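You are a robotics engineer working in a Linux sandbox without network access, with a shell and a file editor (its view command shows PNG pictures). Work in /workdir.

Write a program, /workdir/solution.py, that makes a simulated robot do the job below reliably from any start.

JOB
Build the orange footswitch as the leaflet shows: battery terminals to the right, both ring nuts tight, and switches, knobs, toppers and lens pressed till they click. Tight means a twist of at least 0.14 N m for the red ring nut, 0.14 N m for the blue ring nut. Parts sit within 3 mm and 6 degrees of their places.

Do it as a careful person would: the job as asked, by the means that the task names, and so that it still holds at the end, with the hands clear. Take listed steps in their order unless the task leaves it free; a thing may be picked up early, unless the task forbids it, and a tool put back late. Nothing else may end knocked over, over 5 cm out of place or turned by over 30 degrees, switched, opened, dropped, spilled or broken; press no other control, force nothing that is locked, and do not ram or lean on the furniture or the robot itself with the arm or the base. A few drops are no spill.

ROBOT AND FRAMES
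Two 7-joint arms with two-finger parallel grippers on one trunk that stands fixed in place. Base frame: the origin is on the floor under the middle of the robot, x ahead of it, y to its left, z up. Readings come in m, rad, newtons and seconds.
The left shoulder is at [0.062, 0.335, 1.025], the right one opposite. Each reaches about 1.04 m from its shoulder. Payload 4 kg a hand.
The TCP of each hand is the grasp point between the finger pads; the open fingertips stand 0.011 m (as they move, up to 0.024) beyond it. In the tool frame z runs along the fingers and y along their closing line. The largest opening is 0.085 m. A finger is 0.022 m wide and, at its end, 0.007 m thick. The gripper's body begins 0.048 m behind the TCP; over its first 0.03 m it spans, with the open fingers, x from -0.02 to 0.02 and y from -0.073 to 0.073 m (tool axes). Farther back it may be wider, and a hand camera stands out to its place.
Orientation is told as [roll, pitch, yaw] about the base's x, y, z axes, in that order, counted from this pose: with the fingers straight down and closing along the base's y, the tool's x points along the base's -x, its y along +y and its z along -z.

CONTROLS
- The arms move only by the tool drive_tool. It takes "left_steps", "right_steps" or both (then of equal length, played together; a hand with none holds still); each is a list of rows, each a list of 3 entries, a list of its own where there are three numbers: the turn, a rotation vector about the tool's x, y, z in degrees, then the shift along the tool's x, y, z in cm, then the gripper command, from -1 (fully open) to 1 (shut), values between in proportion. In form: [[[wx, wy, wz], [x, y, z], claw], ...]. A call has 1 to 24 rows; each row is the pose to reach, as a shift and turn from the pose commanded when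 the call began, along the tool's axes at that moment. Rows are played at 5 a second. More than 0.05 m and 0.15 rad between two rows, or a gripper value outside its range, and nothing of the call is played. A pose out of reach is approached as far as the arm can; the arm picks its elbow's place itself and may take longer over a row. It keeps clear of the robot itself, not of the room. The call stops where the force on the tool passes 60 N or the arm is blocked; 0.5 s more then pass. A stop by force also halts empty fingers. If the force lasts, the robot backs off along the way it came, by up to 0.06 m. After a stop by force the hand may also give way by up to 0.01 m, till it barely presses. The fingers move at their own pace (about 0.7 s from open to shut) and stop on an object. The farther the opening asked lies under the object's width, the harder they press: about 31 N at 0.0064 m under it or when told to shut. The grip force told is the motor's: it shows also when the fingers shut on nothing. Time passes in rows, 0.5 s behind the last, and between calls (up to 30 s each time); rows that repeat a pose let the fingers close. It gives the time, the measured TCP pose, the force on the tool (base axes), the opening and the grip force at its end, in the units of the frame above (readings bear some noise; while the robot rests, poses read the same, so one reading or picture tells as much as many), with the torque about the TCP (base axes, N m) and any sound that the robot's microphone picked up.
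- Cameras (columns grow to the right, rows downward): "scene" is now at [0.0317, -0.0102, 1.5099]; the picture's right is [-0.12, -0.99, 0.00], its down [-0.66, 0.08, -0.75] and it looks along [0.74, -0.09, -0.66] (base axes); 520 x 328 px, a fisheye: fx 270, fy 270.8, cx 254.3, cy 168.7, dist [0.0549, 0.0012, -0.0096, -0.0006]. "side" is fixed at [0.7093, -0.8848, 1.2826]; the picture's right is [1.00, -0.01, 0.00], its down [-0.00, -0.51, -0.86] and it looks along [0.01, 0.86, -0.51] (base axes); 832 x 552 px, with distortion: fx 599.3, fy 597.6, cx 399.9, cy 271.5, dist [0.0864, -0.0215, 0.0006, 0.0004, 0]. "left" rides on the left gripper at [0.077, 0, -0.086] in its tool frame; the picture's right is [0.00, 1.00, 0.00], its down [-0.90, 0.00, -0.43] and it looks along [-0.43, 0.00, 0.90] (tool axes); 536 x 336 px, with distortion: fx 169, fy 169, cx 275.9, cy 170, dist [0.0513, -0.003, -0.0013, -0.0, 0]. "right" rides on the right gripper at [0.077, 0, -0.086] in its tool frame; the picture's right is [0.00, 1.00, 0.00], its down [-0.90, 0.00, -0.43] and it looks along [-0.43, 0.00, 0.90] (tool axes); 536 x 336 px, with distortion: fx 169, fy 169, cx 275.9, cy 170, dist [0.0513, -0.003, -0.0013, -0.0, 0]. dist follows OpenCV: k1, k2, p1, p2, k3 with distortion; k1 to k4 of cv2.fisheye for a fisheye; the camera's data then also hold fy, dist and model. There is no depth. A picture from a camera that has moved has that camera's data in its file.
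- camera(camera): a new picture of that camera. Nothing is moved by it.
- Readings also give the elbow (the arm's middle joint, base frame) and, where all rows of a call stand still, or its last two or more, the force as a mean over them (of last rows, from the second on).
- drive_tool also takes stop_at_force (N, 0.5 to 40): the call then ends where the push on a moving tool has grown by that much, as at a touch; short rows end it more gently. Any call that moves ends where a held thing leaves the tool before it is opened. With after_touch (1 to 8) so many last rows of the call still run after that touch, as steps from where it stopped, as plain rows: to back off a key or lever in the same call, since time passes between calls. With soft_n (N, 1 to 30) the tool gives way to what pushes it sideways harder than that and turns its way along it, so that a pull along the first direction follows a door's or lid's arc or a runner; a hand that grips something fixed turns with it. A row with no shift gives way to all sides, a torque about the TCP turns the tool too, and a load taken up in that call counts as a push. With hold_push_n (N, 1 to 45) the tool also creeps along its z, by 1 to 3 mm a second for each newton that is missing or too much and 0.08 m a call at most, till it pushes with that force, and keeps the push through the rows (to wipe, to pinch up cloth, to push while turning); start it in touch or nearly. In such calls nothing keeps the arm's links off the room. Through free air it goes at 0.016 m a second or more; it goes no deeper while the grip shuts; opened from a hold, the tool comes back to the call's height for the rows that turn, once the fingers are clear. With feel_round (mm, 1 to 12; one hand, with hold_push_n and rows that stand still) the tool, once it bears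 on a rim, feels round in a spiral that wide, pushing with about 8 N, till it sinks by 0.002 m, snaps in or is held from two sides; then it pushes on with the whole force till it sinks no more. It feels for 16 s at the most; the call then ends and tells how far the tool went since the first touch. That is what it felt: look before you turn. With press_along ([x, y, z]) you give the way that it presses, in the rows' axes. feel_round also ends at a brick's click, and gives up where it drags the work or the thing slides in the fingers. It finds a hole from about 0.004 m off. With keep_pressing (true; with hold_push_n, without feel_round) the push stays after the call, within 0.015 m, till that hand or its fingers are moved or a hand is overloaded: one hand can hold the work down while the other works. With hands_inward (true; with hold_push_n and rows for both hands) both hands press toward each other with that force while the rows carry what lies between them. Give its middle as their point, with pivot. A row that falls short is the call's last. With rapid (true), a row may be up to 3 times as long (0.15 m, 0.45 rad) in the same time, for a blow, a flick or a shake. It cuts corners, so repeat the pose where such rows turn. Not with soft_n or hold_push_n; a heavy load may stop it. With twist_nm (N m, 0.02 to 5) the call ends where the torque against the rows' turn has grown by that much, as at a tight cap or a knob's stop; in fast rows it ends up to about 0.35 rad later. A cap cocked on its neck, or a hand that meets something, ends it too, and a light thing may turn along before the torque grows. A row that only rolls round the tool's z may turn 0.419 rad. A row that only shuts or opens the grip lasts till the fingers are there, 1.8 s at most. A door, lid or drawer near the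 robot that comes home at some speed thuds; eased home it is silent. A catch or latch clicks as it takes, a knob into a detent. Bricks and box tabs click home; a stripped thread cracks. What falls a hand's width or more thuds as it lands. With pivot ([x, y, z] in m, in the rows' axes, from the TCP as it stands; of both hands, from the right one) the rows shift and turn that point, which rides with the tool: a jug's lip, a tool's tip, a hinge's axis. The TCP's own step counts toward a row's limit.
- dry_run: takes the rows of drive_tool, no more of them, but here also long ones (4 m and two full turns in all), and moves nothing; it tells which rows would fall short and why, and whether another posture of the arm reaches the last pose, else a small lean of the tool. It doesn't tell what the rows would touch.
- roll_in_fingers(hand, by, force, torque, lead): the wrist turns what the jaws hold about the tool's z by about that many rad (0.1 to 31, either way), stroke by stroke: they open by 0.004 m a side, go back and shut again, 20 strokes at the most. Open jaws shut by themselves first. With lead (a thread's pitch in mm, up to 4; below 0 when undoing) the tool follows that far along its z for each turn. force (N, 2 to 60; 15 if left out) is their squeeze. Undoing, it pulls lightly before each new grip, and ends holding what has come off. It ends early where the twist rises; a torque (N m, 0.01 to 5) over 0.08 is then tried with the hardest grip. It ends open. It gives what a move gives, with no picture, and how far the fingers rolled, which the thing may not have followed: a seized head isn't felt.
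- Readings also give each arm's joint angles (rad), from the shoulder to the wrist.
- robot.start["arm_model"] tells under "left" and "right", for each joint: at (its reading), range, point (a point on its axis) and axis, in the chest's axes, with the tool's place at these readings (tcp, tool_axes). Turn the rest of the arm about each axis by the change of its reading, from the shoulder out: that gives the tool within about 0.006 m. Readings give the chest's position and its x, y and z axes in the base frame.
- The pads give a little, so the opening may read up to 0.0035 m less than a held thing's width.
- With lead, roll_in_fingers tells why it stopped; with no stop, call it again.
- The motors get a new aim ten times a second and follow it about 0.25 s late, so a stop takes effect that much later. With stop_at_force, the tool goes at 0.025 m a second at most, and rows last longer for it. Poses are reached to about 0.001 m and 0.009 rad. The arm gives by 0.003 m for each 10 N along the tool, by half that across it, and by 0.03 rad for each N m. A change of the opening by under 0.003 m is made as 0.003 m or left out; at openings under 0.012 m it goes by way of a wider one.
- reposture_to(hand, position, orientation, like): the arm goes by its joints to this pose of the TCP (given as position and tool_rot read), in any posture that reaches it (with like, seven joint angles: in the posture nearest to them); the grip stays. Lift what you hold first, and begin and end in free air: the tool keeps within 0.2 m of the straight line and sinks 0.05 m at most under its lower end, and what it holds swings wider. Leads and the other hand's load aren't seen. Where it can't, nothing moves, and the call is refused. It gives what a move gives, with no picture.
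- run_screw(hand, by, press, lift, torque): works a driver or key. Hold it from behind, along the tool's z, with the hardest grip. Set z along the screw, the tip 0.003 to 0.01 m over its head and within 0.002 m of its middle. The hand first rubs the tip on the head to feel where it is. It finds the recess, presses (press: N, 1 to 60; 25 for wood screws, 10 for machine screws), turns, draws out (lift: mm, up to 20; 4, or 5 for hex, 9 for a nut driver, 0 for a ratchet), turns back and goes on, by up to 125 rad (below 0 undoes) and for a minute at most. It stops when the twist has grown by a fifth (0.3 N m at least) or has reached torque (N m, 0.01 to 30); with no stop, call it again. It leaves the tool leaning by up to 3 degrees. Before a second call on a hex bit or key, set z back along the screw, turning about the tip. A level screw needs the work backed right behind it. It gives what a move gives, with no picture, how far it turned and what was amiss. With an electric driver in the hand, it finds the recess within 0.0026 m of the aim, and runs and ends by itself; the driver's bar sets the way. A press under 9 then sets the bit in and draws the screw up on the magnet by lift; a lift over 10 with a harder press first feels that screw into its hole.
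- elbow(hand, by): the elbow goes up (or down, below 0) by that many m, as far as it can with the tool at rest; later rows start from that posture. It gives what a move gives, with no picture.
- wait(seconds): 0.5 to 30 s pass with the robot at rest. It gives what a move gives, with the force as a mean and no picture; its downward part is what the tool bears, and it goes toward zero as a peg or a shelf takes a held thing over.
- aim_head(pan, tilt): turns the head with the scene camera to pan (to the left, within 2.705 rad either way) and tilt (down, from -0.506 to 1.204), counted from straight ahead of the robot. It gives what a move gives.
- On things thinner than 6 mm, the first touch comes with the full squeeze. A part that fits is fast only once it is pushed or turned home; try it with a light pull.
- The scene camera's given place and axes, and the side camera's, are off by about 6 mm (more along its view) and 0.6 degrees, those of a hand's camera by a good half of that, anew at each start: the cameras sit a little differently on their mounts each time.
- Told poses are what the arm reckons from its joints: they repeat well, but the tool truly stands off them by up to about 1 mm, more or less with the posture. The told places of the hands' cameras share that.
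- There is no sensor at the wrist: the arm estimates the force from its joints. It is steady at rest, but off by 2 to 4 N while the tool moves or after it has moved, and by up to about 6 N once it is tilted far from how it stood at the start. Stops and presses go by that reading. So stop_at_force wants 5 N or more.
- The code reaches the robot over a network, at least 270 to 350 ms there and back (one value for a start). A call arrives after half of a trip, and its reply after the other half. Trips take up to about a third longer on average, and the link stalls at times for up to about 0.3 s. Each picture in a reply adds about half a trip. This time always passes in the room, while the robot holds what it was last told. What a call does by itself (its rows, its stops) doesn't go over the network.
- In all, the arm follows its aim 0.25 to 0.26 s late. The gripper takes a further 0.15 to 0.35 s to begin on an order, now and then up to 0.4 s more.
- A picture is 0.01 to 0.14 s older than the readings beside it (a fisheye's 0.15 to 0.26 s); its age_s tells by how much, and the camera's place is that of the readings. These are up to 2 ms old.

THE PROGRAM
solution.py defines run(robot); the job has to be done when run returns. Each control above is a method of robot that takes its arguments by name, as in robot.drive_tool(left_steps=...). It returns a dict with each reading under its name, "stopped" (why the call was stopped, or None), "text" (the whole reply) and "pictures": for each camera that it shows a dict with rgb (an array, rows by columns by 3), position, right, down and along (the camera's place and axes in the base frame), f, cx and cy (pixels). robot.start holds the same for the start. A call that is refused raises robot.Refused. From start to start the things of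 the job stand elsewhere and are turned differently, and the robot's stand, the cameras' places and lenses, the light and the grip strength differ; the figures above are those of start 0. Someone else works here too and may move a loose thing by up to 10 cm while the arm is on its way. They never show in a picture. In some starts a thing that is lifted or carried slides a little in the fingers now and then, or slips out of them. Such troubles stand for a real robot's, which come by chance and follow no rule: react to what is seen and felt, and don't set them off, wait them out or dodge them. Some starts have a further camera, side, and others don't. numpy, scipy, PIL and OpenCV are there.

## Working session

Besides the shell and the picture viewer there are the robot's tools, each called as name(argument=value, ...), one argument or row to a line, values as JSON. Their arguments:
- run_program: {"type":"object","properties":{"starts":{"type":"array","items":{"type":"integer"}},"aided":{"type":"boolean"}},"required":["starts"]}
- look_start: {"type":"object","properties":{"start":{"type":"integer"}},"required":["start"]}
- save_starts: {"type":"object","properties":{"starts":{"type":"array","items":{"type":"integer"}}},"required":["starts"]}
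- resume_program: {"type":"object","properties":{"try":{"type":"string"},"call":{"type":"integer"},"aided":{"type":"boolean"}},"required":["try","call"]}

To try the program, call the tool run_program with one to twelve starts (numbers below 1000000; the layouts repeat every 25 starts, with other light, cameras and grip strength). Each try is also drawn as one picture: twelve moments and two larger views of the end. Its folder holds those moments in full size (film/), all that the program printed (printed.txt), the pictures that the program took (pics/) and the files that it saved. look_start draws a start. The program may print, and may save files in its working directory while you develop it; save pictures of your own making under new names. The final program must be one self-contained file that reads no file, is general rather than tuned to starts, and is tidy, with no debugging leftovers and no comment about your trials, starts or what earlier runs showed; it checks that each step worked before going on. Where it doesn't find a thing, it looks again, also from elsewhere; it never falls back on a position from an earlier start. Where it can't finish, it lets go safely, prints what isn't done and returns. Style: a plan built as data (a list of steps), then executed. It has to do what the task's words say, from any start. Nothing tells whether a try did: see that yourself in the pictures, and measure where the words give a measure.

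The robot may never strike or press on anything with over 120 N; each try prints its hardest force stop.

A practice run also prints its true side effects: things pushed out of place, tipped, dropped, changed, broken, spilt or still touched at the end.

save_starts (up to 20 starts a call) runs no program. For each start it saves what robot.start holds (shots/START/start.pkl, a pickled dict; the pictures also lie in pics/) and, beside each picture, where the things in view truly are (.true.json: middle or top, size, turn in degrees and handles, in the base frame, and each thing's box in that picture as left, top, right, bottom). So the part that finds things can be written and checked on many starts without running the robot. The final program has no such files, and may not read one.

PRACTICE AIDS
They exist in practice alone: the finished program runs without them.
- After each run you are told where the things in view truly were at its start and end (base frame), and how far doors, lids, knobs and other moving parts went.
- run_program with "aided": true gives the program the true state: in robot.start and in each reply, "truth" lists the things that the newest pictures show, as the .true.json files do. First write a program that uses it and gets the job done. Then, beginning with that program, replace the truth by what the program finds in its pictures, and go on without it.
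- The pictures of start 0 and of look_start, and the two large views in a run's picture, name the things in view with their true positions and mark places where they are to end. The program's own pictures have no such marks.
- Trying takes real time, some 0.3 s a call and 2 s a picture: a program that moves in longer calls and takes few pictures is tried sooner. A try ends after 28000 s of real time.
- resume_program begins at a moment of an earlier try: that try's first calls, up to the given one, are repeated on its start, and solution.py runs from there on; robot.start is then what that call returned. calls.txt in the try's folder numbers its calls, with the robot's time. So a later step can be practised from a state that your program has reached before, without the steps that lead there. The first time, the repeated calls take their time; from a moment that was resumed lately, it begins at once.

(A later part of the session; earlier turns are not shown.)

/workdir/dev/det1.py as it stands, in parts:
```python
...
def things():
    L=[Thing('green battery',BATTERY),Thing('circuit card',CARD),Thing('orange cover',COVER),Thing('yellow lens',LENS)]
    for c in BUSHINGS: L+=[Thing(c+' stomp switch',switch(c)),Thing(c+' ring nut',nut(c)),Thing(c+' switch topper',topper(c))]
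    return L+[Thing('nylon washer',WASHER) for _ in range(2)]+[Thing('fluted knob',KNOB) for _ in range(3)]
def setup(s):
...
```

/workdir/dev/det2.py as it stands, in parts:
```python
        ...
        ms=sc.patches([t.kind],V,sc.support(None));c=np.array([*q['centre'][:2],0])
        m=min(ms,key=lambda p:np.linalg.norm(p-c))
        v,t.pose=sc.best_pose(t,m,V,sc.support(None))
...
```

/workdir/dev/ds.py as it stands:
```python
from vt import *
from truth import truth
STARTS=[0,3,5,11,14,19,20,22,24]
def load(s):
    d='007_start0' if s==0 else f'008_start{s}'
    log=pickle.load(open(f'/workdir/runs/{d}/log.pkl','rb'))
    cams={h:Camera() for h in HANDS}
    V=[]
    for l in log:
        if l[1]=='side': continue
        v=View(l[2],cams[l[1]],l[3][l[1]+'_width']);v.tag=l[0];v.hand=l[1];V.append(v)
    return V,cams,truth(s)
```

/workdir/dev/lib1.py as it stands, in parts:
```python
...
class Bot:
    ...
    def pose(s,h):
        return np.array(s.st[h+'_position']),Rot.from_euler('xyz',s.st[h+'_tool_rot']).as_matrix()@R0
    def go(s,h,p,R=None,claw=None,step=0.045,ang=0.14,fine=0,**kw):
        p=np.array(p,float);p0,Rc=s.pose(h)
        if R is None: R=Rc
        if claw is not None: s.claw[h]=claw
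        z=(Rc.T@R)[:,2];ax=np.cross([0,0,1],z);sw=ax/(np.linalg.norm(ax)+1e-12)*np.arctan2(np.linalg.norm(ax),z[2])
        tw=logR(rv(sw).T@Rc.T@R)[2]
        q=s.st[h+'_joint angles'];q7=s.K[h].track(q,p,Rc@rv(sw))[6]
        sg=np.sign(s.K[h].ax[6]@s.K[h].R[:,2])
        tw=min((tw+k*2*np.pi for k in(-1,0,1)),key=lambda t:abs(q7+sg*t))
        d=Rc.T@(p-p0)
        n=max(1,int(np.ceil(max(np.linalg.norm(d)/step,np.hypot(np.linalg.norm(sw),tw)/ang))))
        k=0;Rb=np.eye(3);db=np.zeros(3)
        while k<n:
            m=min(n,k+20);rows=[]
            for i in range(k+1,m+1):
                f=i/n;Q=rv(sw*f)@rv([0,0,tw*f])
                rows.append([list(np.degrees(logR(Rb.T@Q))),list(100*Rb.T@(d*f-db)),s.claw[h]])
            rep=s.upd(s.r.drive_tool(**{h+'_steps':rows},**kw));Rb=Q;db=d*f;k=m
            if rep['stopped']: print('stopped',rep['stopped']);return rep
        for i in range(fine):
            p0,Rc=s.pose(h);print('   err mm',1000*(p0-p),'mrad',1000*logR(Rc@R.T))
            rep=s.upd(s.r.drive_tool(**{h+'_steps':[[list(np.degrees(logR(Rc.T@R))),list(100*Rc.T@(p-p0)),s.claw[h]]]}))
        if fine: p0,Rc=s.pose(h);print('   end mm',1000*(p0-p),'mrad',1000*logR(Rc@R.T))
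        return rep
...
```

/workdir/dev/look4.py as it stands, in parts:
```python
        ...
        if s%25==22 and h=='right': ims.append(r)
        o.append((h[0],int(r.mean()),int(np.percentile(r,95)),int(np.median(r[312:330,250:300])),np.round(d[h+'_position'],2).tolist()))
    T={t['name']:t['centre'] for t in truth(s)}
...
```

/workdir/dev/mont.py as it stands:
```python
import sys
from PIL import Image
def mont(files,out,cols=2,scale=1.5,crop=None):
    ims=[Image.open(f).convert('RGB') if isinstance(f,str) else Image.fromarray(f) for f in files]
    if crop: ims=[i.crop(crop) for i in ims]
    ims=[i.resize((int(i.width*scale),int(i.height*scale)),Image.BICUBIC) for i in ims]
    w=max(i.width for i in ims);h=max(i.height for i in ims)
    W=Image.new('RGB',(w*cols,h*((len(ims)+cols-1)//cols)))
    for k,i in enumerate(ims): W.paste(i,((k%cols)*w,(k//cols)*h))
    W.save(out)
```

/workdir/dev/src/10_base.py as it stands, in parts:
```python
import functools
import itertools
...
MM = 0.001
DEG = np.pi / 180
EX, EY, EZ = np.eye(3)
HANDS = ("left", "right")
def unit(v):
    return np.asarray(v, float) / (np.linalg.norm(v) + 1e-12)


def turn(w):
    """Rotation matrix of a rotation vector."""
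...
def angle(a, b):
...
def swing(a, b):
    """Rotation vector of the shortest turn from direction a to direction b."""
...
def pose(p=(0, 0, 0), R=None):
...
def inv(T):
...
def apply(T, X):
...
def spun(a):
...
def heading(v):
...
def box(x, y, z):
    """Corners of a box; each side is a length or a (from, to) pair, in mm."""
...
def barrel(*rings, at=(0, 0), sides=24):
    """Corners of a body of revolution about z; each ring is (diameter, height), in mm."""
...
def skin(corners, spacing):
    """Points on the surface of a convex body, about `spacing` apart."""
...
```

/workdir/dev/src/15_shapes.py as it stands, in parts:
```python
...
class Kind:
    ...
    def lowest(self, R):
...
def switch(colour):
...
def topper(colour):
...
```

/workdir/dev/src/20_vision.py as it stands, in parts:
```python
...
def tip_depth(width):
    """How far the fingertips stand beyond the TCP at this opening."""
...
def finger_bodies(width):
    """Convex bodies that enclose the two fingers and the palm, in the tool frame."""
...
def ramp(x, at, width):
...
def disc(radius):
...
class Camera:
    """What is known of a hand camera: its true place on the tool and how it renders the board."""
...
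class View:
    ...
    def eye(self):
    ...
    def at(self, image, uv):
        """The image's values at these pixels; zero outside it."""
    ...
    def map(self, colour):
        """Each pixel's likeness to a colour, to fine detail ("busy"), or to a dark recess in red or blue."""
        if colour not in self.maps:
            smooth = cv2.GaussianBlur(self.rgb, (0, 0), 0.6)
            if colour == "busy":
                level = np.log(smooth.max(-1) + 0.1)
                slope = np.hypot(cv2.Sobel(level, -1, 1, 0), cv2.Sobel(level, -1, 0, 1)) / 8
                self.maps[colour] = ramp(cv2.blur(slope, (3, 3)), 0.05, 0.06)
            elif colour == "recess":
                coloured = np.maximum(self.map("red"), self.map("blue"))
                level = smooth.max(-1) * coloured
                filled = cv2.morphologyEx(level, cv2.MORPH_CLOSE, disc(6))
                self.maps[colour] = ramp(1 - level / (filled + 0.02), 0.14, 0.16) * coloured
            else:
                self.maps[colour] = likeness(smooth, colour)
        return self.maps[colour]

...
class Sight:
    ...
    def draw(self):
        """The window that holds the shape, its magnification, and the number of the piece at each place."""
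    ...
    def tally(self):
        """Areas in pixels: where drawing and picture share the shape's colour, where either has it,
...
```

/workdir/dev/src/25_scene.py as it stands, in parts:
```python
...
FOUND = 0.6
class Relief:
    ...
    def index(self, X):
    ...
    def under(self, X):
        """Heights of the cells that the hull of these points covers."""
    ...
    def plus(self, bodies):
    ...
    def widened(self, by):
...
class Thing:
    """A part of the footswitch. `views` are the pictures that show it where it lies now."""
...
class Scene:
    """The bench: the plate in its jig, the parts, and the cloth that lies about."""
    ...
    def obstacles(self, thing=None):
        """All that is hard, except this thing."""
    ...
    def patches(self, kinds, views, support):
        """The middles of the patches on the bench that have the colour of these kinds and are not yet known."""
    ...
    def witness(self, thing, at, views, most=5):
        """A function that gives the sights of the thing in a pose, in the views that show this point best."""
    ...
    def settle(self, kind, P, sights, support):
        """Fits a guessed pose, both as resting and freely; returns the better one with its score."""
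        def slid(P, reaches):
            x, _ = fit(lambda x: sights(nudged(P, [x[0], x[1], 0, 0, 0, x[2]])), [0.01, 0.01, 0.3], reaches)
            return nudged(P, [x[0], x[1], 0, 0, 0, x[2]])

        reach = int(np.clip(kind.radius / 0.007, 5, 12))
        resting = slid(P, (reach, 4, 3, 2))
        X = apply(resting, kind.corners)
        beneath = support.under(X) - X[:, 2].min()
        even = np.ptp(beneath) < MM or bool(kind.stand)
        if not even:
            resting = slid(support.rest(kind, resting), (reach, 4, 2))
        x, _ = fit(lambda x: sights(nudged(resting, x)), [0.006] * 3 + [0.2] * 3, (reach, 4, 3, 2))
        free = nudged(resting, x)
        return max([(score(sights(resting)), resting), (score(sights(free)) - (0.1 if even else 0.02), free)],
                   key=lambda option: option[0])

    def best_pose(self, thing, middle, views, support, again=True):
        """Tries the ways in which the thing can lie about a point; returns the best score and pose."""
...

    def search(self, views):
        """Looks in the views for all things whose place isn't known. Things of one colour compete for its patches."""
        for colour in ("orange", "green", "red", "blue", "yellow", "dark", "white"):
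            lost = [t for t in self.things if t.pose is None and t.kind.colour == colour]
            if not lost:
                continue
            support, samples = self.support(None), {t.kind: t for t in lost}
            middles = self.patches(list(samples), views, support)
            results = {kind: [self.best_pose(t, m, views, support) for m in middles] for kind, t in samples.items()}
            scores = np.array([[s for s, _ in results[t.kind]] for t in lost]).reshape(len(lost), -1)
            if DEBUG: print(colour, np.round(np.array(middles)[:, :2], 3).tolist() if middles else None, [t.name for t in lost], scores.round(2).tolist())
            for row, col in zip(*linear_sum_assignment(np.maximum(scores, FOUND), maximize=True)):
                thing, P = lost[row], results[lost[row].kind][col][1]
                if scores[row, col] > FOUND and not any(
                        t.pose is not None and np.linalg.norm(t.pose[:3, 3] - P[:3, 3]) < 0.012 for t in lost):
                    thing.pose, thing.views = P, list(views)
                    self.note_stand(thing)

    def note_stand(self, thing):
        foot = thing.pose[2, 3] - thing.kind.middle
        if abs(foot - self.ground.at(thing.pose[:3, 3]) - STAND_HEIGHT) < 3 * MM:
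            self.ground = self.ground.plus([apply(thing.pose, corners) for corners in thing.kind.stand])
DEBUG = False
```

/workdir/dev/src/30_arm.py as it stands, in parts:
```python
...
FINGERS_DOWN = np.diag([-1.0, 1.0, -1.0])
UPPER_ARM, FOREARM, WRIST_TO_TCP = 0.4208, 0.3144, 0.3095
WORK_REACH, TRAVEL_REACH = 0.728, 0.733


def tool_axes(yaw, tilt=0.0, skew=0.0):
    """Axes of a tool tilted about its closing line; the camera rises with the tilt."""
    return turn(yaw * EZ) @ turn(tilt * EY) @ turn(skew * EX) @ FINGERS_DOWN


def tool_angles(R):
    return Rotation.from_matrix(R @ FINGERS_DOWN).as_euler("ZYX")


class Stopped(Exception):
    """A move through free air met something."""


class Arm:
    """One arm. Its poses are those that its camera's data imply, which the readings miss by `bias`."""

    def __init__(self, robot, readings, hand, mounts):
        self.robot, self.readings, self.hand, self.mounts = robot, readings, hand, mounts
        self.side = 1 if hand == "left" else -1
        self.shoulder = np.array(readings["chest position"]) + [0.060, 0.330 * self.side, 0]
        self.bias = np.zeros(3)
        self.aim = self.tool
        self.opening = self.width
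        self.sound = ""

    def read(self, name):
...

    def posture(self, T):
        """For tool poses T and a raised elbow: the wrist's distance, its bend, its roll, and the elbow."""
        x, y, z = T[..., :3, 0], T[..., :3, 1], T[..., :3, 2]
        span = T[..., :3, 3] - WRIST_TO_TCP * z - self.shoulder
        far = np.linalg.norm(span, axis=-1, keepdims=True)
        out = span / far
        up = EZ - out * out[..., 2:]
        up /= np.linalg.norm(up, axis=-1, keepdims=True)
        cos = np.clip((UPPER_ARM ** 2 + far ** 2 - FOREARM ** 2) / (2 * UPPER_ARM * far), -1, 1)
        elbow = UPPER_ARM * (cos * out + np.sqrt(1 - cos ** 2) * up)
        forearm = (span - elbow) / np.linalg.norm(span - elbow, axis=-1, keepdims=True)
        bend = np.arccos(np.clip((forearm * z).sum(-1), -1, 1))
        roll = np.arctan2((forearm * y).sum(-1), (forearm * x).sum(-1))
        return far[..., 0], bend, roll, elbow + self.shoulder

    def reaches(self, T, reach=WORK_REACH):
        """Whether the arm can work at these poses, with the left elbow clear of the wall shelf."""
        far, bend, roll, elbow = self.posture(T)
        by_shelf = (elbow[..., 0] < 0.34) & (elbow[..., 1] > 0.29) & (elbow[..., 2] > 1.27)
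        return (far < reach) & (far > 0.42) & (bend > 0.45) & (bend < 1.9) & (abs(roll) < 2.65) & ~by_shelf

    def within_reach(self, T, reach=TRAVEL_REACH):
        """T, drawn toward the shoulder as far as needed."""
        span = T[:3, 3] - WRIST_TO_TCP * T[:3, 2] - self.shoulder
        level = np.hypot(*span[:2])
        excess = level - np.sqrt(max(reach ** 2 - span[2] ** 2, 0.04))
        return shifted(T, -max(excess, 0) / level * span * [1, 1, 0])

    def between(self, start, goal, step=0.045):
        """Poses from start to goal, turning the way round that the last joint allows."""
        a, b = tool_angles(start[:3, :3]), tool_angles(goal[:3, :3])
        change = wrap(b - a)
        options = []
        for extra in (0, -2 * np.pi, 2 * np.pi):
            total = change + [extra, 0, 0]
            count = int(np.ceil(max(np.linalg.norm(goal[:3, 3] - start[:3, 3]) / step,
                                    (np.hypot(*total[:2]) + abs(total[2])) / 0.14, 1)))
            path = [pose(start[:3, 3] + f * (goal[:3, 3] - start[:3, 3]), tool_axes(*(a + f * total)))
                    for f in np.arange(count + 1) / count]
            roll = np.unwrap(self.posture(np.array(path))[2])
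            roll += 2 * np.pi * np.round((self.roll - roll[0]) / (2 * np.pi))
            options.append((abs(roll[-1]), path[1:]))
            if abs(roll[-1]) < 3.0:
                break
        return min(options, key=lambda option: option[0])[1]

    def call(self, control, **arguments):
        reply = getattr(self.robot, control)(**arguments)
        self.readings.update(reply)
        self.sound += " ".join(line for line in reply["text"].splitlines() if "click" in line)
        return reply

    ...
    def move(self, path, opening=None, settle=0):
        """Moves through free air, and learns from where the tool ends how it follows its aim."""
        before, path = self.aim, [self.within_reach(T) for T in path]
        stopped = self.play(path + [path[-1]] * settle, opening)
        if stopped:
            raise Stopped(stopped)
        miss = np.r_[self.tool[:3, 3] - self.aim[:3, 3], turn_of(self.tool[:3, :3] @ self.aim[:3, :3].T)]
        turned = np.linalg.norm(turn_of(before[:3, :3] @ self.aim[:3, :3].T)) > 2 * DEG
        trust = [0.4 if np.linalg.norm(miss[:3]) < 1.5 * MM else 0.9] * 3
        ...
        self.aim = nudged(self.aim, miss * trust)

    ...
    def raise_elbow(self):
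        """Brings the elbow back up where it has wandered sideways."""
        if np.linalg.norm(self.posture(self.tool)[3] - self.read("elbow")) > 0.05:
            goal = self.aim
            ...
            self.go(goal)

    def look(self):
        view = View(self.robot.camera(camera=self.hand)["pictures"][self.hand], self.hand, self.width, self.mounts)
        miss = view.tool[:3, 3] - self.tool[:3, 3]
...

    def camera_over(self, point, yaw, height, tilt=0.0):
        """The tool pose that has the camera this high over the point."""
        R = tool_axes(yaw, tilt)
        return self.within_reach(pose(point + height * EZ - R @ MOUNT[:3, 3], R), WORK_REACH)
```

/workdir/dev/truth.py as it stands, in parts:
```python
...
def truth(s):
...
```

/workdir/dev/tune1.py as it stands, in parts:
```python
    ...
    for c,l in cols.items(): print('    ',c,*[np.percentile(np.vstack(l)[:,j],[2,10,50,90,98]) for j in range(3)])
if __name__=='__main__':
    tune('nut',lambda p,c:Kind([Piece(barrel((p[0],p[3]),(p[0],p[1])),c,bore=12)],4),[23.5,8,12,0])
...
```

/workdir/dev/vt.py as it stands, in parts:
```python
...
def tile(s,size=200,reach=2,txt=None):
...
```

View /workdir/dev/m0.png

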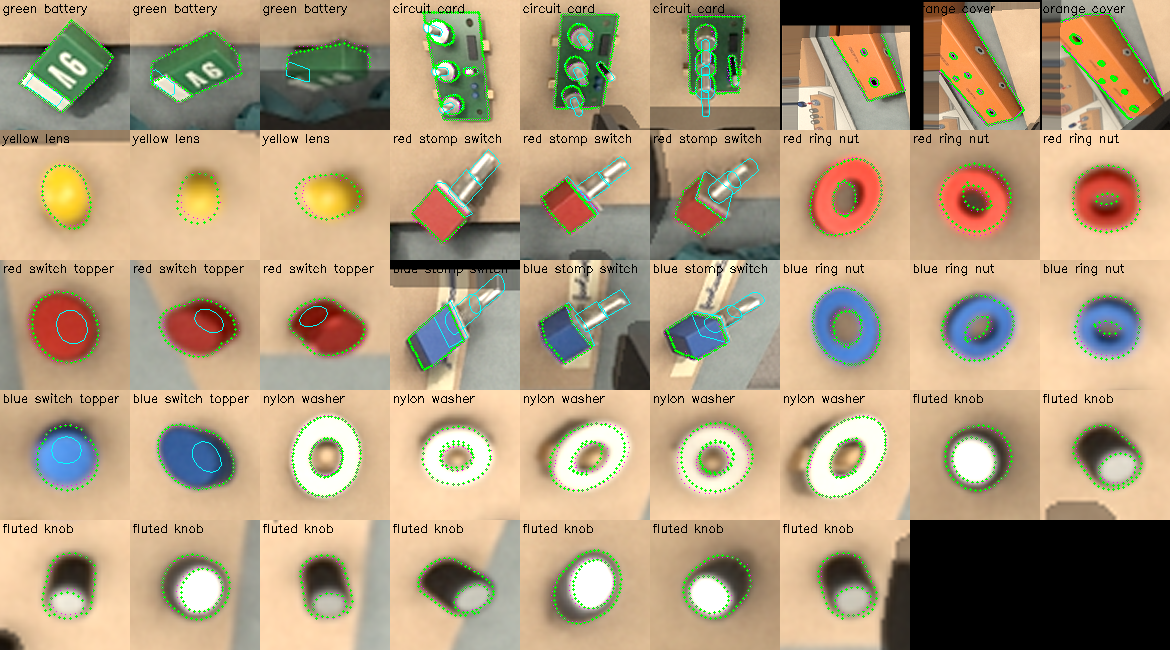

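```bash
cd /workdir/dev; python3 - <<'E'
s=open('src/25_scene.py').read()
old=s[s.index("        X = apply(resting, kind.corners)\n"):s.index("        if not even:")]
new='''        around = apply(resting, kind.corners)[:, None] + barrel((2 + 0.25 * kind.radius / MM, 0), sides=4)
        even = np.ptp(support.under(around.reshape(-1, 3))) < MM or bool(kind.stand)
'''
s=s.replace(old,new)
old=s[s.index("    def search(self"):s.index("    def note_stand")]
new='''    def search(self, views):
        """Looks in the views for all things whose place isn't known: in all together, then in each by itself."""
        support = self.support(None)
        for colour in ("orange", "green", "red", "blue", "yellow", "dark", "white"):
            tried = []
            for group in [views] + [[view] for view in views[::-1]] * (len(views) > 1):
                lost = [t for t in self.things if t.pose is None and t.kind.colour == colour]
                if lost:
                    middles = [m for m in self.patches([t.kind for t in lost], group, support)
                               if all(np.linalg.norm(m - old) > 8 * MM for old in tried)]
                    tried += middles
                    self.assign(lost, middles, views, support)

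    def assign(self, lost, middles, views, support):
        """Lets things of one colour compete for its patches."""
        results = {kind: [self.best_pose(t, m, views, support) for m in middles]
                   for kind, t in {t.kind: t for t in lost}.items()}
        scores = np.array([[value for value, _ in results[t.kind]] for t in lost]).reshape(len(lost), -1)
        if DEBUG and middles: print(np.round(np.array(middles)[:, :2], 3).tolist(), [t.name for t in lost], scores.round(2).tolist())
        for row, col in zip(*linear_sum_assignment(np.maximum(scores, FOUND), maximize=True)):
            thing, P = lost[row], results[lost[row].kind][col][1]
            if scores[row, col] > FOUND and not any(
                    t.pose is not None and np.linalg.norm(t.pose[:3, 3] - P[:3, 3]) < 0.012 for t in lost):
                thing.pose, thing.views = P, list(views)
                self.note_stand(thing)

'''
s=s.replace(old,new)
open('src/25_scene.py','w').write(s)
E
sed -i "s/m=min(ms,key=lambda p:np.linalg.norm(p-c))/m=min(ms+[c+[.012,.005,0]],key=lambda p:np.linalg.norm(p-c)) if 'stomp' not in t.name or q['tilt'] else c+[.002,.002,0]/" det2.py; python3 det2.py | grep -E '\*|---'
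```

```text
--- 3
   * red stomp switch: e[-2.6 -0.5  1.1] tilt 90/90 dyaw 0.0 0.98 dir [-0.98  0.18  0.  ]Traceback (most recent call last):
  File "/workdir/dev/det2.py", line 11, in <module>
    r,bad=report(t,T);print('  ','*' if bad else ' ',r,round(v,2),'dir',(t.pose[:3,2]).round(2) if 'stomp' in t.name else '')
                                                                         ~~~~~~^^^^^^
TypeError: 'NoneType' object is not subscriptable
```

View /workdir/dev/m0.png

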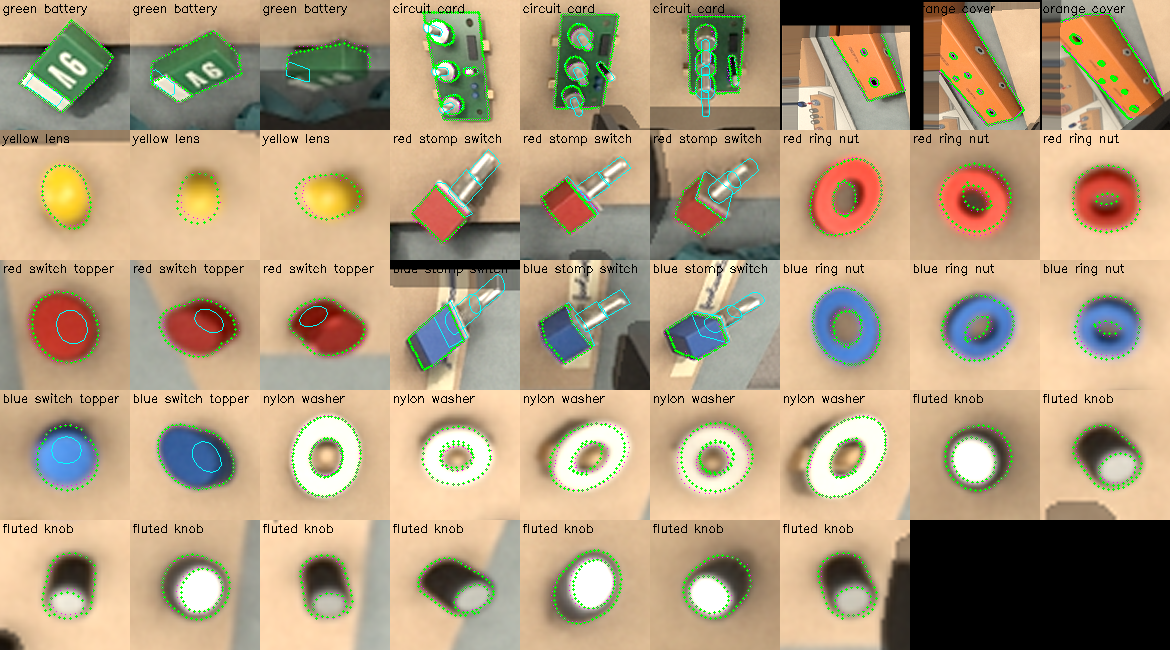

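```bash
cd /workdir/dev; sed -i "s/min(ms+\[c+\[.012,.005,0\]\]/min(ms/" det2.py; python3 det2.py | grep -E '\*|---'
```

```text
--- 3
   * red stomp switch: e[-2.6 -0.5  1.1] tilt 90/90 dyaw 0.0 0.98 dir [-0.98  0.18  0.  ]
--- 5
--- 11
--- 14
   * red stomp switch: e[-0.7 -0.7 -2.3] tilt 123/117 dyaw 0.0 0.98 dir [-0.18  0.82 -0.54]
   * blue stomp switch: e[-2.3 -1.3  1.3] tilt 90/90 dyaw 0.0 0.96 dir [-0.68 -0.74  0.  ]
--- 19
   * red stomp switch: e[-3.3 -0.2  1.1] tilt 90/90 dyaw 0.0 0.95 dir [-1.  -0.1  0. ]
--- 20
   * red switch topper: e[ 0.8 -0.8  1.5] tilt 0/180 dyaw 0.0 0.89 dir 
   * blue stomp switch: e[-2.4  0.   2. ] tilt 90/90 dyaw 0.0 1.02 dir [-0.98  0.18 -0.  ]
--- 22
--- 24
   * red stomp switch: e[-0.4 -0.2  0.5] tilt 99/90 dyaw 0.0 0.95 dir [-0.69 -0.7  -0.15]
```

```bash
cd /workdir/dev; cat > det3.py <<'E'
from det1 import *
tiles=[]
for s in STARTS:
    if s==22: continue
    sc,V,T=setup(s)
    for t in sc.things:
        if 'topper' not in t.name: continue
        q=[q for q in T if q['name']==t.name][0];c=np.array(q['centre'])+[0,0,.001]
        W=sc.witness(t,c,V);sup=sc.support(None)
        a,P=sc.settle(t.kind,pose(c,turn(np.pi*EX)),W,sup);b,_=sc.settle(t.kind,pose(c),W,sup)
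        print(s,q['tilt'],round(a,2),round(b,2),[(round(np.linalg.norm(S.place[:3,3]),2),round(angle(inv(S.place)[:3,3],-EZ)/DEG),round(float(S.tally()[3]/(S.tally()[2]+1e-9)),2)) for S in W(P)].__repr__().replace('np.float64',''))
        if q['tilt'] or s==24:
            for S in W(P)[:3]:
                tiles.append(tile(S,150));w,_,_=S.draw();m=S.view.map('recess')[w];tiles.append(cv2.resize((np.dstack([m]*3)*255).astype(np.uint8),(150,150)))
mont(tiles,'m0.png',6,1)
E
python3 det3.py
```

```text
0 0 0.89 0.95 [((0.2), 31, 0.49), ((0.22), 25, 0.0), ((0.22), 41, 0.0), ((0.22), 40, 0.0), ((0.23), 29, 0.0)]
0 0 0.78 0.87 [((0.21), 18, 0.0), ((0.24), 34, 0.0), ((0.29), 46, 0.0), ((0.33), 52, 0.0)]
3 0 0.87 0.96 [((0.2), 5, 0.0), ((0.26), 40, 0.0), ((0.28), 53, 0.13), ((0.28), 53, 0.01)]
3 0 0.83 0.92 [((0.2), 16, 0.0), ((0.24), 36, 0.0), ((0.28), 45, 0.0), ((0.3), 56, 0.0), ((0.32), 59, 0.0)]
5 0 0.87 0.94 [((0.25), 46, 0.0), ((0.29), 45, 0.0)]
5 0 0.83 0.91 [((0.21), 13, 0.0), ((0.27), 41, 0.0), ((0.29), 46, 0.0), ((0.33), 58, 0.0), ((0.33), 58, 0.0)]
11 180 0.95 0.91 [((0.17), 2, 0.49), ((0.23), 28, 0.94), ((0.33), 59, 0.71), ((0.33), 52, 0.89), ((0.35), 60, 0.83)]
11 0 0.81 0.88 [((0.19), 31, 0.0), ((0.21), 24, 0.45), ((0.26), 43, 0.0), ((0.31), 52, 0.0), ((0.37), 63, 0.0)]
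14 0 0.87 0.95 [((0.2), 8, 0.0), ((0.24), 35, 0.0), ((0.27), 41, 0.0), ((0.28), 52, 0.08), ((0.31), 56, 0.11)]
14 0 0.83 0.92 [((0.22), 23, 0.0), ((0.25), 36, 0.0), ((0.31), 49, 0.0)]
19 0 0.82 0.9 [((0.2), 1, 0.0), ((0.26), 41, 0.0), ((0.29), 55, 0.01), ((0.29), 53, 0.0)]
19 0 0.79 0.86 [((0.21), 21, 0.0), ((0.31), 51, 0.04), ((0.34), 61, 0.2), ((0.34), 59, 0.01)]
20 180 0.91 0.9 [((0.17), 1, 0.37), ((0.23), 28, 0.96), ((0.3), 55, 0.7), ((0.33), 52, 0.74)]
20 0 0.81 0.88 [((0.2), 20, 0.0), ((0.23), 46, 0.0), ((0.24), 35, 0.0), ((0.28), 54, 0.0), ((0.29), 48, 0.0)]
24 0 0.84 0.91 [((0.21), 15, 0.0), ((0.29), 47, 0.02), ((0.31), 57, 0.23), ((0.31), 56, 0.11)]
24 0 0.81 0.88 [((0.22), 24, 0.0), ((0.24), 34, 0.0)]
```

View /workdir/dev/m0.png

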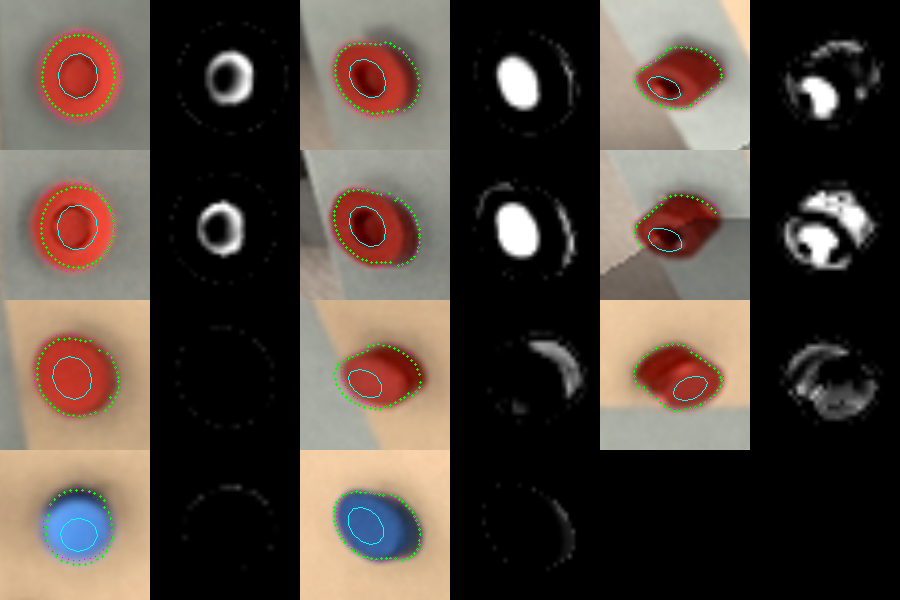

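```bash
cd /workdir/dev; python3 - <<'E'
s=open('src/20_vision.py').read()
s=s.replace("self.maps[colour] = ramp(1 - level / (filled + 0.02), 0.14, 0.16) * coloured","self.maps[colour] = cv2.dilate(ramp(1 - level / (filled + 0.02), 0.14, 0.16), disc(1)) * coloured")
open('src/20_vision.py','w').write(s)

s=open('src/30_arm.py').read()
old=s[s.index("def tool_angles(R):"):s.index("class Stopped")]
s=s.replace(old,"")
s=s.replace('''def tool_axes(yaw, tilt=0.0, skew=0.0):
    """Axes of a tool tilted about its closing line; the camera rises with the tilt."""
    return turn(yaw * EZ) @ turn(tilt * EY) @ turn(skew * EX) @ FINGERS_DOWN
''','''def tool_axes(yaw):
    """Axes of a tool with its fingers down; at a yaw of zero its camera is on the robot's side."""
    return turn(yaw * EZ) @ FINGERS_DOWN
''')
s=s.replace('''WORK_REACH, TRAVEL_REACH = 0.728, 0.733
''','''WORK_REACH, TRAVEL_REACH = 0.728, 0.733
# The room to the left of the plate: how far off the wall is, and the nearest corner of the shelf on it.
WALL, SHELF = 0.74, np.array([0.22, 0.51, 1.33])
''')
s=s.replace('''class Stopped(Exception):
    """A move through free air met something."""
''','''class Setback(Exception):
    """Something didn't go as planned; the step may be tried again."""
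''')
s=s.replace("raise Stopped(stopped)",'raise Setback(f"the {self.hand} arm was stopped: {stopped}")')
s=s.replace('''    def __init__(self, robot, readings, hand, mounts):
        self.robot, self.readings, self.hand, self.mounts = robot, readings, hand, mounts
''','''    def __init__(self, robot, readings, hand):
        self.robot, self.readings, self.hand = robot, readings, hand
        self.camera, self.plate_y = Camera(), -0.1
''')
s=s.replace('''        self.sound = ""
''','''        self.clicks = 0
''')
old=s[s.index("    def posture(self, T):"):s.index("    def within_reach")]
new='''    def posture(self, T):
        """For tool poses T and a raised elbow: the elbow, the wrist, and the last joint's angle."""
        wrist = T[..., :3, 3] - WRIST_TO_TCP * T[..., :3, 2]
        far = np.linalg.norm(wrist - self.shoulder, axis=-1, keepdims=True)
        out = (wrist - self.shoulder) / far
        cos = np.clip((UPPER_ARM ** 2 + far ** 2 - FOREARM ** 2) / (2 * UPPER_ARM * far), -1, 1)
        elbow = self.shoulder + UPPER_ARM * (cos * out + np.sqrt(1 - cos ** 2) * unit(EZ - out * out[..., 2:]))
        forearm = wrist - elbow
        return elbow, wrist, np.arctan2((forearm * T[..., :3, 1]).sum(-1), (forearm * T[..., :3, 0]).sum(-1))

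    def reaches(self, T, reach=WORK_REACH):
        """Whether the arm can work at these poses, clear of its limits, the room and the other arm."""
        elbow, wrist, roll = self.posture(T)
        far, forearm, z = np.linalg.norm(wrist - self.shoulder, axis=-1), unit(wrist - elbow), T[..., :3, 2]
        straight = (forearm * z).sum(-1)
        folded = (unit(np.cross(np.cross(elbow - self.shoulder, forearm), forearm)) * z).sum(-1)
        to_shelf = np.linalg.norm(np.maximum((elbow - SHELF - self.plate_y * EY) * [1, -1, -1], 0), axis=-1)
        aside = wrist[..., 1] - self.plate_y
        return ((far < reach) & (far > 0.42) & (straight < 0.92) & (straight > -0.3) & (folded > -0.1)
                & (abs(roll) < 2.65) & (to_shelf > 0.13) & (aside < WALL - 0.13) & (self.side * aside > -0.2))

'''
s=s.replace(old,new)
old=s[s.index("    def between(self"):s.index("    def call(self")]
new='''    def between(self, start, goal, step=0.045):
        """Poses from start to goal, rolling the way round that the last joint allows."""
        lean, shift = swing(start[:3, 2], goal[:3, 2]), goal[:3, 3] - start[:3, 3]
        rest = heading((turn(lean) @ start[:3, :3]).T @ goal[:3, 0])
        options = []
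        for roll in (rest, rest - 2 * np.pi * np.sign(rest)):
            count = int(np.ceil(max(np.linalg.norm(shift) / step, np.hypot(np.linalg.norm(lean), roll) / 0.14, 1)))
            path = [pose(start[:3, 3] + f * shift, turn(f * lean) @ start[:3, :3] @ turn(f * roll * EZ))
                    for f in np.arange(count + 1) / count]
            joint = np.unwrap(self.posture(np.array(path))[2])
            options.append((abs(joint[-1] + 2 * np.pi * np.round((self.roll - joint[0]) / (2 * np.pi))), path[1:]))
            if options[-1][0] < 3.0:
                break
        return min(options, key=lambda option: option[0])[1]

'''
s=s.replace(old,new)
s=s.replace('''        self.sound += " ".join(line for line in reply["text"].splitlines() if "click" in line)
''','''        self.clicks += "click" in reply["text"]
''')
s=s.replace("self.posture(self.tool)[3] - self.read","self.posture(self.tool)[0] - self.read")
s=s.replace('''self.hand, self.width, self.mounts)''','''self.camera, self.width)''')
s=s.replace('''    def camera_over(self, point, yaw, height, tilt=0.0):
        """The tool pose that has the camera this high over the point."""
        R = tool_axes(yaw, tilt)''','''    def camera_over(self, point, yaw, height):
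        """The tool pose that has the camera this high over the point."""
        R = tool_axes(yaw)''')
open('src/30_arm.py','w').write(s)

s=open('src/10_base.py').read()
s=s.replace("return np.asarray(v, float) / (np.linalg.norm(v) + 1e-12)","return np.asarray(v, float) / (np.linalg.norm(v, axis=-1, keepdims=True) + 1e-12)")
open('src/10_base.py','w').write(s)
E
cat > src/40_planner.py <<'E'


# ------------------------------------------------------------------ how to take things

@functools.lru_cache(None)
def gripper_points(opening, width):
    """Points on the gripper, its camera and the wrist, while the fingers go from one opening (mm) to another."""
    fingers = finger_bodies(opening * MM)
    tips = [skin(b, 3.5 * MM) for w in {opening, width} for b in np.array(finger_bodies(w * MM)[0])[None] * [[[1, 1, 1]], [[1, -1, 1]]]]
    links = [skin(b, 6 * MM) for b in (fingers[1], fingers[4])]
    bulk = [fingers[2], fingers[5], fingers[6], box((58, 98), 30, (-116, -78)), barrel((84, -95), (96, -190), sides=8)]
    points = np.vstack(tips + links)
    return np.vstack([points[points[:, 2] > tip_depth(opening * MM) - 0.022]] + [skin(b, 18 * MM) for b in bulk])


def overlap(T, points, relief):
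    """How far each tool pose has to rise for these points of the tool to clear the relief."""
    rises = [np.zeros(0)]
    for first in range(0, len(T), 2000):
        part = T[first:first + 2000]
        X = points @ part[:, :3, :3].transpose(0, 2, 1) + part[:, None, :3, 3]
        rises.append((relief.at(X) - X[..., 2]).max(1))
    return np.concatenate(rises)


class Handling:
    """The grips for a kind of thing: tool poses in its frame, with the widths that the fingers meet.

    `across` lists the axes to close along and the widths there. With the thing upright, the
    fingertips stay `low` over its foot. To be stood up, it may be let go `drop` over the board.
    """

    def __init__(self, kind, across, low, tilts=(0, 7, 14, 22, 32), drop=0):
        self.kind, self.drop, grips = kind, drop * MM, []
        for axis, width in across:
            for y in (axis, -axis)[:1 if kind.spins > 1 else 2]:
                ups = [up for up in np.vstack([np.eye(3), -np.eye(3)]) if abs(up @ y) < 0.5 and self.lies_on(up)]
                for up, tilt in itertools.product(ups, np.union1d(tilts, np.negative(tilts)) * DEG):
                    room = self.depth(up) - (low if up[2] > 0.5 else 2.5) * MM - 0.011 * abs(np.sin(tilt))
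                    z = turn(tilt * y) @ -up
                    grips.append(self.grip(y, z, z * room / np.cos(tilt), width))
                for (a, b), lean in itertools.product(itertools.combinations(ups, 2), (24, 30, 37, 53, 60, 66)):
                    if abs(a @ b) < 0.5:
                        z = -(a * np.cos(lean * DEG) + b * np.sin(lean * DEG))
                        tip = sum(-up * (self.depth(up) - 1.5 * MM + self.drop * (up[2] > 0.5)
                                         - 0.011 * abs(np.cross(y, z) @ up)) for up in (a, b))
                        grips.append(self.grip(y, z, tip, width))
        self.tools, self.widths = (np.array(column) for column in zip(*grips))
        self.spins = np.array([spun(2 * np.pi * k / kind.spins) for k in range(kind.spins)])

    def lies_on(self, up):
        return any(abs(up[2] - rest[2]) < 0.3 and (self.kind.spins > 1 or up @ rest > 0.9) for rest in self.kind.rests)

    def depth(self, up):
        return -(self.kind.corners @ up).min()

    @staticmethod
    def grip(y, z, tip, width):
        return pose(tip - tip_depth(width * MM) * z, np.c_[np.cross(y, z), y, z]), width


Move = collections.namedtuple("Move", "arm grip width pick place final")
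MOVE_COST, SPARE = 10, 10


class Planner:
    """Finds the cheapest chain of picks and placings that brings a thing to its place."""

    def __init__(self, scene, arms, thing, handling):
        self.scene, self.arms, self.thing, self.handling = scene, arms, thing, handling
        hard = scene.obstacles(thing)
        self.hard, self.near, self.tight = hard, hard.widened(2), hard.widened(6)

    def costs(self, poses, spare, rise, strain, headroom, skews=(0,)):
        """For each pose, arm and grip: the cost of having the tool there, and the tool's pose.

        The fingers open by `spare` mm, and may stand `rise` higher than the grip asks. `strain` is
        the cost of a leaning tool, and the arm must be able to go `headroom` up.
        """
        handling = self.handling
        leans = np.array([pose(R=turn(skew * DEG * EX)) for skew in skews])
        tips = np.array([pose(EZ * (tip_depth(w * MM) - 0.008)) for w in handling.widths])[:, None]
        variants = handling.spins[None, :, None] @ (handling.tools[:, None] @ tips @ leans @ np.linalg.inv(tips))[:, None]
        T = (poses[:, None, None, None] @ variants).reshape(len(poses), len(handling.tools), -1, 4, 4)
        tilt = np.degrees(np.arccos(np.clip(-T[..., 2, 2], -1, 1)))
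        cost = strain * tilt ** 2 + 0.03 * np.tile(np.square(skews), len(handling.spins)) + 20 * T[..., 2, 1] ** 2
        sound = (tilt < 70) & (T[..., 2, 0] > -0.57) & (abs(T[..., 2, 1]) < 0.55)
        reached = np.zeros((len(self.arms),) + sound.shape, bool)
        for mask, arm in zip(reached, self.arms):
            raised = T[sound] + pose(headroom * EZ) - np.eye(4)
            mask[sound] = arm.reaches(T[sound]) & arm.reaches(raised, TRAVEL_REACH - MM)
        for width in np.unique(handling.widths):
            chosen = reached.any(0) & (handling.widths == width)[:, None]
            points = gripper_points(min(width + spare, 85), width)
            need, close, cloth = (overlap(T[chosen], points, r) + MM for r in (self.near, self.tight, self.scene.cloth))
            need = np.maximum(need, 0)
            cost[chosen] += (np.where(need > rise, np.inf, need / MM) + np.clip((close - need) / MM, 0, 4)
                             + np.clip((cloth - need) / MM, 0, 40) * 0.4)
            T[chosen, 2, 3] += need
        turns = np.array([0.3 * abs(arm.posture(T)[2] - arm.roll) if len(poses) == 1 else 0 * cost for arm in self.arms])
        cost = np.where(reached, cost + turns, np.inf)
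        best = cost.argmin(-1)
        tools = T[np.arange(len(poses))[:, None], np.arange(len(handling.tools)), best]
        return cost.min(-1).transpose(1, 0, 2), tools.transpose(1, 0, 2, 3, 4)

    def stagings(self, goal):
        """Poses in which the thing can be put down on free parts of the board."""
        kind, scene, here = self.thing.kind, self.scene, self.thing.pose[:3, 3]
        spots = apply(scene.plate, np.array([[x, y, 0] for x in range(-360, 361, 40) for y in (-118, -98, -75, 75)]) * MM)
        spots = sorted(spots, key=lambda p: np.linalg.norm(p - here) + np.linalg.norm(p - goal[:3, 3]) + abs(p[0] - 0.6))
        ups = [up for up in kind.rests if up[2] > 0.9 or abs(up[2]) < 0.3 and self.thing.pose[2, 2] < 0.7]
        ring = barrel((30, 0), sides=8)
        poses, used = [], []
        for spot in spots:
            if len(used) == 10 or any(np.linalg.norm(spot - other) < 0.05 for other in used):
                continue
            fitting = []
            for up in ups:
                R = turn(swing(up, EZ))
                for yaw in np.arange(0, 360 / (kind.spins if up[2] > 0.9 else 1), 22.5) * DEG:
                    P = pose(spot - kind.lowest(R) * EZ, scene.plate[:3, :3] @ turn(yaw * EZ) @ R)
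                    around = (apply(P, kind.corners)[:, None] + ring).reshape(-1, 3)
                    if abs(self.hard.under(around) - scene.level).max() < MM:
                        fitting.append(P)
            poses += fitting
            used += [spot] * bool(fitting)
        return np.array(poses).reshape(-1, 4, 4)

    def first_move(self, goal, entry, strain, shunned):
        """The first move of the cheapest chain. Picks that resemble the `shunned` ones cost more."""
        thing, handling = self.thing, self.handling
        start, picks = (a[0] for a in self.costs(thing.pose[None], SPARE, 3 * MM, 0.0015, 0.05, (0, -8, 8, -15, 15, -22, 22)))
        for T in shunned:
            start = start + 15 * (np.linalg.norm(picks[..., :3, :3] - T[:3, :3], axis=(-2, -1)) < 0.5)
        end, places = (a[0] for a in self.costs(goal[None], 5, 1.5 * MM, strain, entry + 0.025))
        onward, final = end, np.ones(end.shape, bool)
        if (start + end).min() > start.min() + MOVE_COST and not thing.kind.stand:
            poses = self.stagings(goal)
            if len(poses):
                cost, tools = self.costs(poses, SPARE, handling.drop + 1.5 * MM, 0.0015, 0.05)
                origins = np.einsum("nij,nagj->nagi", np.linalg.inv(poses), tools[..., 3])
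                dropped = np.linalg.norm(origins[..., :3], axis=-1) * 0
                way = 8 * (np.linalg.norm(poses[:, :3, 3] - thing.pose[:3, 3], axis=1)
                           + np.linalg.norm(poses[:, :3, 3] - goal[:3, 3], axis=1))
                for _ in range(3):
                    via = cost + ((cost + onward).min((1, 2)) + way + MOVE_COST)[:, None, None]
                    better, best = via.min(0) < onward, via.argmin(0)
                    arms, grips = np.indices(best.shape)
                    onward, final = np.minimum(onward, via.min(0)), final & ~better
                    places = np.where(better[..., None, None], tools[best, arms, grips], places)
        total = start + onward
        a, g = np.unravel_index(total.argmin(), total.shape)
        if not np.isfinite(total[a, g]):
            raise Setback(f"no way to move the {thing.name} was found")
        if DEBUG: print("plan cost", round(start[a, g], 1), round(onward[a, g], 1))
        return Move(self.arms[a], handling.tools[g], handling.widths[g], picks[a, g], places[a, g], final[a, g])
E
sed -i 's/^import functools/import collections\nimport functools/' src/10_base.py
sed -i '/origins = np.einsum/d; /dropped = np.linalg.norm(origins/d' src/40_planner.py
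cat > src/50_plan.py <<'E'


# ------------------------------------------------------------------ the plan

Step = collections.namedtuple("Step", "part handling place entry fitting")


def make_plan():
    """The leaflet's steps. `place` is where a part's foot ends and `entry` how much higher it first
    meets its seat, in mm in the plate's frame."""
    colours = list(BUSHINGS)
    battery = Handling(BATTERY, [(EY, 26), (EX, 49), (EZ, 17)], 4)
    card = Handling(CARD, [(EY, 44)], -4)
    cover = Handling(COVER, [(EY, 56)], 12, (0, 7, 14, 22, 32, 42, 52))
    washer = Handling(WASHER, [(EY, 27)], -3)
    knob = Handling(KNOB, [(EY, 19)], 4)
    lens = Handling(LENS, [(EY, 12)], 2.5, drop=5)
    return (
        [Step("battery", battery, (0, 0, 3), 10, "lay")]
        + [Step(f"{c} switch", Handling(switch(c), [(EY, 20)], 7), (*BUSHINGS[c], 18.5), 4, "press") for c in colours]
        + [Step("card", card, (0, 0, 22.5), 9, "lay"), Step("cover", cover, (0, 0, 3), 66, "lay")]
        + [Step("washer", washer, (*BUSHINGS[c], 42), 27, "lay") for c in colours]
        + [Step(f"{c} ring nut", Handling(nut(c), [(EY, 24)], 1.5), (*BUSHINGS[c], 44), 25, "screw") for c in colours]
        + [Step("knob", knob, (*at, 43), 12, "press") for at in SHAFTS]
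        + [Step(f"{c} topper", Handling(topper(c), [(EY, 22)], 3), (*BUSHINGS[c], 60), 9, "press") for c in colours]
        + [Step("lens", lens, (*LED, 42), 8, "press")]
    )
E
cat > pl1.py <<'E'
from ds import *
import vt
def fake_arms(py):
    rd={'chest position':[0,0,1.025]}
    for h in HANDS: rd.update({h+'_position':np.zeros(3),h+'_tool_rot':[0,0,0],h+'_width':.085,h+'_joint angles':[0]*7})
    A=[Arm(None,rd,h) for h in HANDS]
    for a in A: a.plate_y=py
    return A
NAMES={'battery':'green battery','card':'circuit card','cover':'orange cover','washer':'nylon washer','knob':'fluted knob','lens':'yellow lens'}
def tname(p): return NAMES.get(p) or p.replace('switch','stomp switch').replace('topper','switch topper')
def scene_of(s,plan,rng):
    T=truth(s);py=[t for t in T if t['name']=='circuit card'][0]['centre'][1]-0.21
    sc=Scene(pose([.696,py,.757],turn(-np.pi/2*EZ)),[Thing(st.part,st.handling.kind) for st in plan]);used=[]
    for t in sc.things:
        q=[q for q in T if q['name']==tname(t.name) and not any(q is u for u in used)][0];used.append(q);k=t.kind
        yaw=q['yaw']*DEG
        if q['tilt']<45: R=turn(yaw*EZ)
        elif 'battery' in t.name: R=turn(yaw*EZ)@turn(np.pi/2*EX)
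        elif q['tilt']>170: R=turn(np.pi*EX)
        else: R=turn((yaw+rng.integers(4)*np.pi/2)*EZ)@turn(np.pi/2*EY)
        c=np.array([k.corners.min(0),k.corners.max(0)]).mean(0);t.pose=pose(np.array(q['centre'])-R@c,R)
        if k.stand: sc.note_stand(t)
        else: t.pose=sc.ground.rest(k,t.pose)
    sc.cloth=sc.cloth.plus([box((600,830),(py*1e3+450,py*1e3+700),(0,810)),box((560,850),(py*1e3-750,py*1e3-445),(0,785))])
    return sc,py
def desc(T): 
    e=Rotation.from_matrix(T[:3,:3]@FINGERS_DOWN).as_euler('ZYX',degrees=True).round().astype(int);return f'({T[0,3]:.2f},{T[1,3]:.2f}) {e[0]%360}/{e[1]}/{e[2]}'
if __name__=='__main__':
  plan=make_plan();print([len(s.handling.tools) for s in plan],len(gripper_points(30,20)))
  for s in [int(a) for a in sys.argv[1:] if a.isdigit()]:
    sc,py=scene_of(s,plan,np.random.default_rng(s));A=fake_arms(py);t0=time.time();out=[]
    for st,t in zip(plan,sc.things):
        goal=sc.plate@pose(np.array(st.place)*MM+t.kind.middle*EZ);o=[]
        for n in range(5):
            try: m=Planner(sc,A,t,st.handling).first_move(goal,st.entry*MM,1 if st.fitting=='screw' else .02,[])
            except Setback as e: o.append('NO WAY');break
            o.append(f'{m.arm.hand[0]} {desc(m.pick)}>{desc(m.place)}' if 'v' in sys.argv else m.arm.hand[0])
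            if m.final: break
            t.pose=m.place@inv(m.grip);t.pose[2,3]=sc.level-t.kind.lowest(t.pose[:3,:3])
        t.pose=goal;t.mounted=True
        if 'v' in sys.argv: print('  ',t.name,' | '.join(o))
        elif len(o)>1 or 'NO WAY' in o: out.append(t.name+':'+''.join(o))
    print(s,round(time.time()-t0),*out)
E
python3 pl1.py 0 v
```

```text
[276, 39, 39, 18, 52, 9, 9, 39, 39, 60, 60, 60, 60, 60, 39] 860
   battery NO WAY
   red switch l (0.72,0.26) 180/7/0>(0.69,-0.03) 180/7/0
   blue switch NO WAY
   card NO WAY
   cover l (0.81,0.08) 179/14/0>(0.60,-0.06) 270/14/0 | r (0.60,-0.06) 270/0/0>(0.70,-0.10) 270/0/0
   washer NO WAY
   washer NO WAY
   red ring nut r (0.74,-0.34) 177/0/0>(0.70,-0.03) 225/0/0
   blue ring nut r (0.72,-0.39) 181/0/0>(0.70,-0.17) 225/0/0
   knob r (0.79,-0.46) 165/7/0>(0.70,-0.07) 240/7/0
   knob r (0.76,-0.44) 175/7/0>(0.71,-0.10) 300/7/0
   knob r (0.67,-0.44) 167/0/0>(0.70,-0.13) 270/0/0
   red topper r (0.67,-0.23) 268/0/0>(0.70,-0.03) 225/0/0
   blue topper r (0.62,-0.38) 180/0/0>(0.70,-0.17) 225/0/0
   lens r (0.53,-0.43) 173/14/-15>(0.68,-0.10) 180/14/0
0 3/workdir/dev/src/40_planner.py:100: RuntimeWarning: invalid value encountered in multiply
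  turns = np.array([0.3 * abs(arm.posture(T)[2] - arm.roll) if len(poses) == 1 else 0 * cost for arm in self.arms])
```

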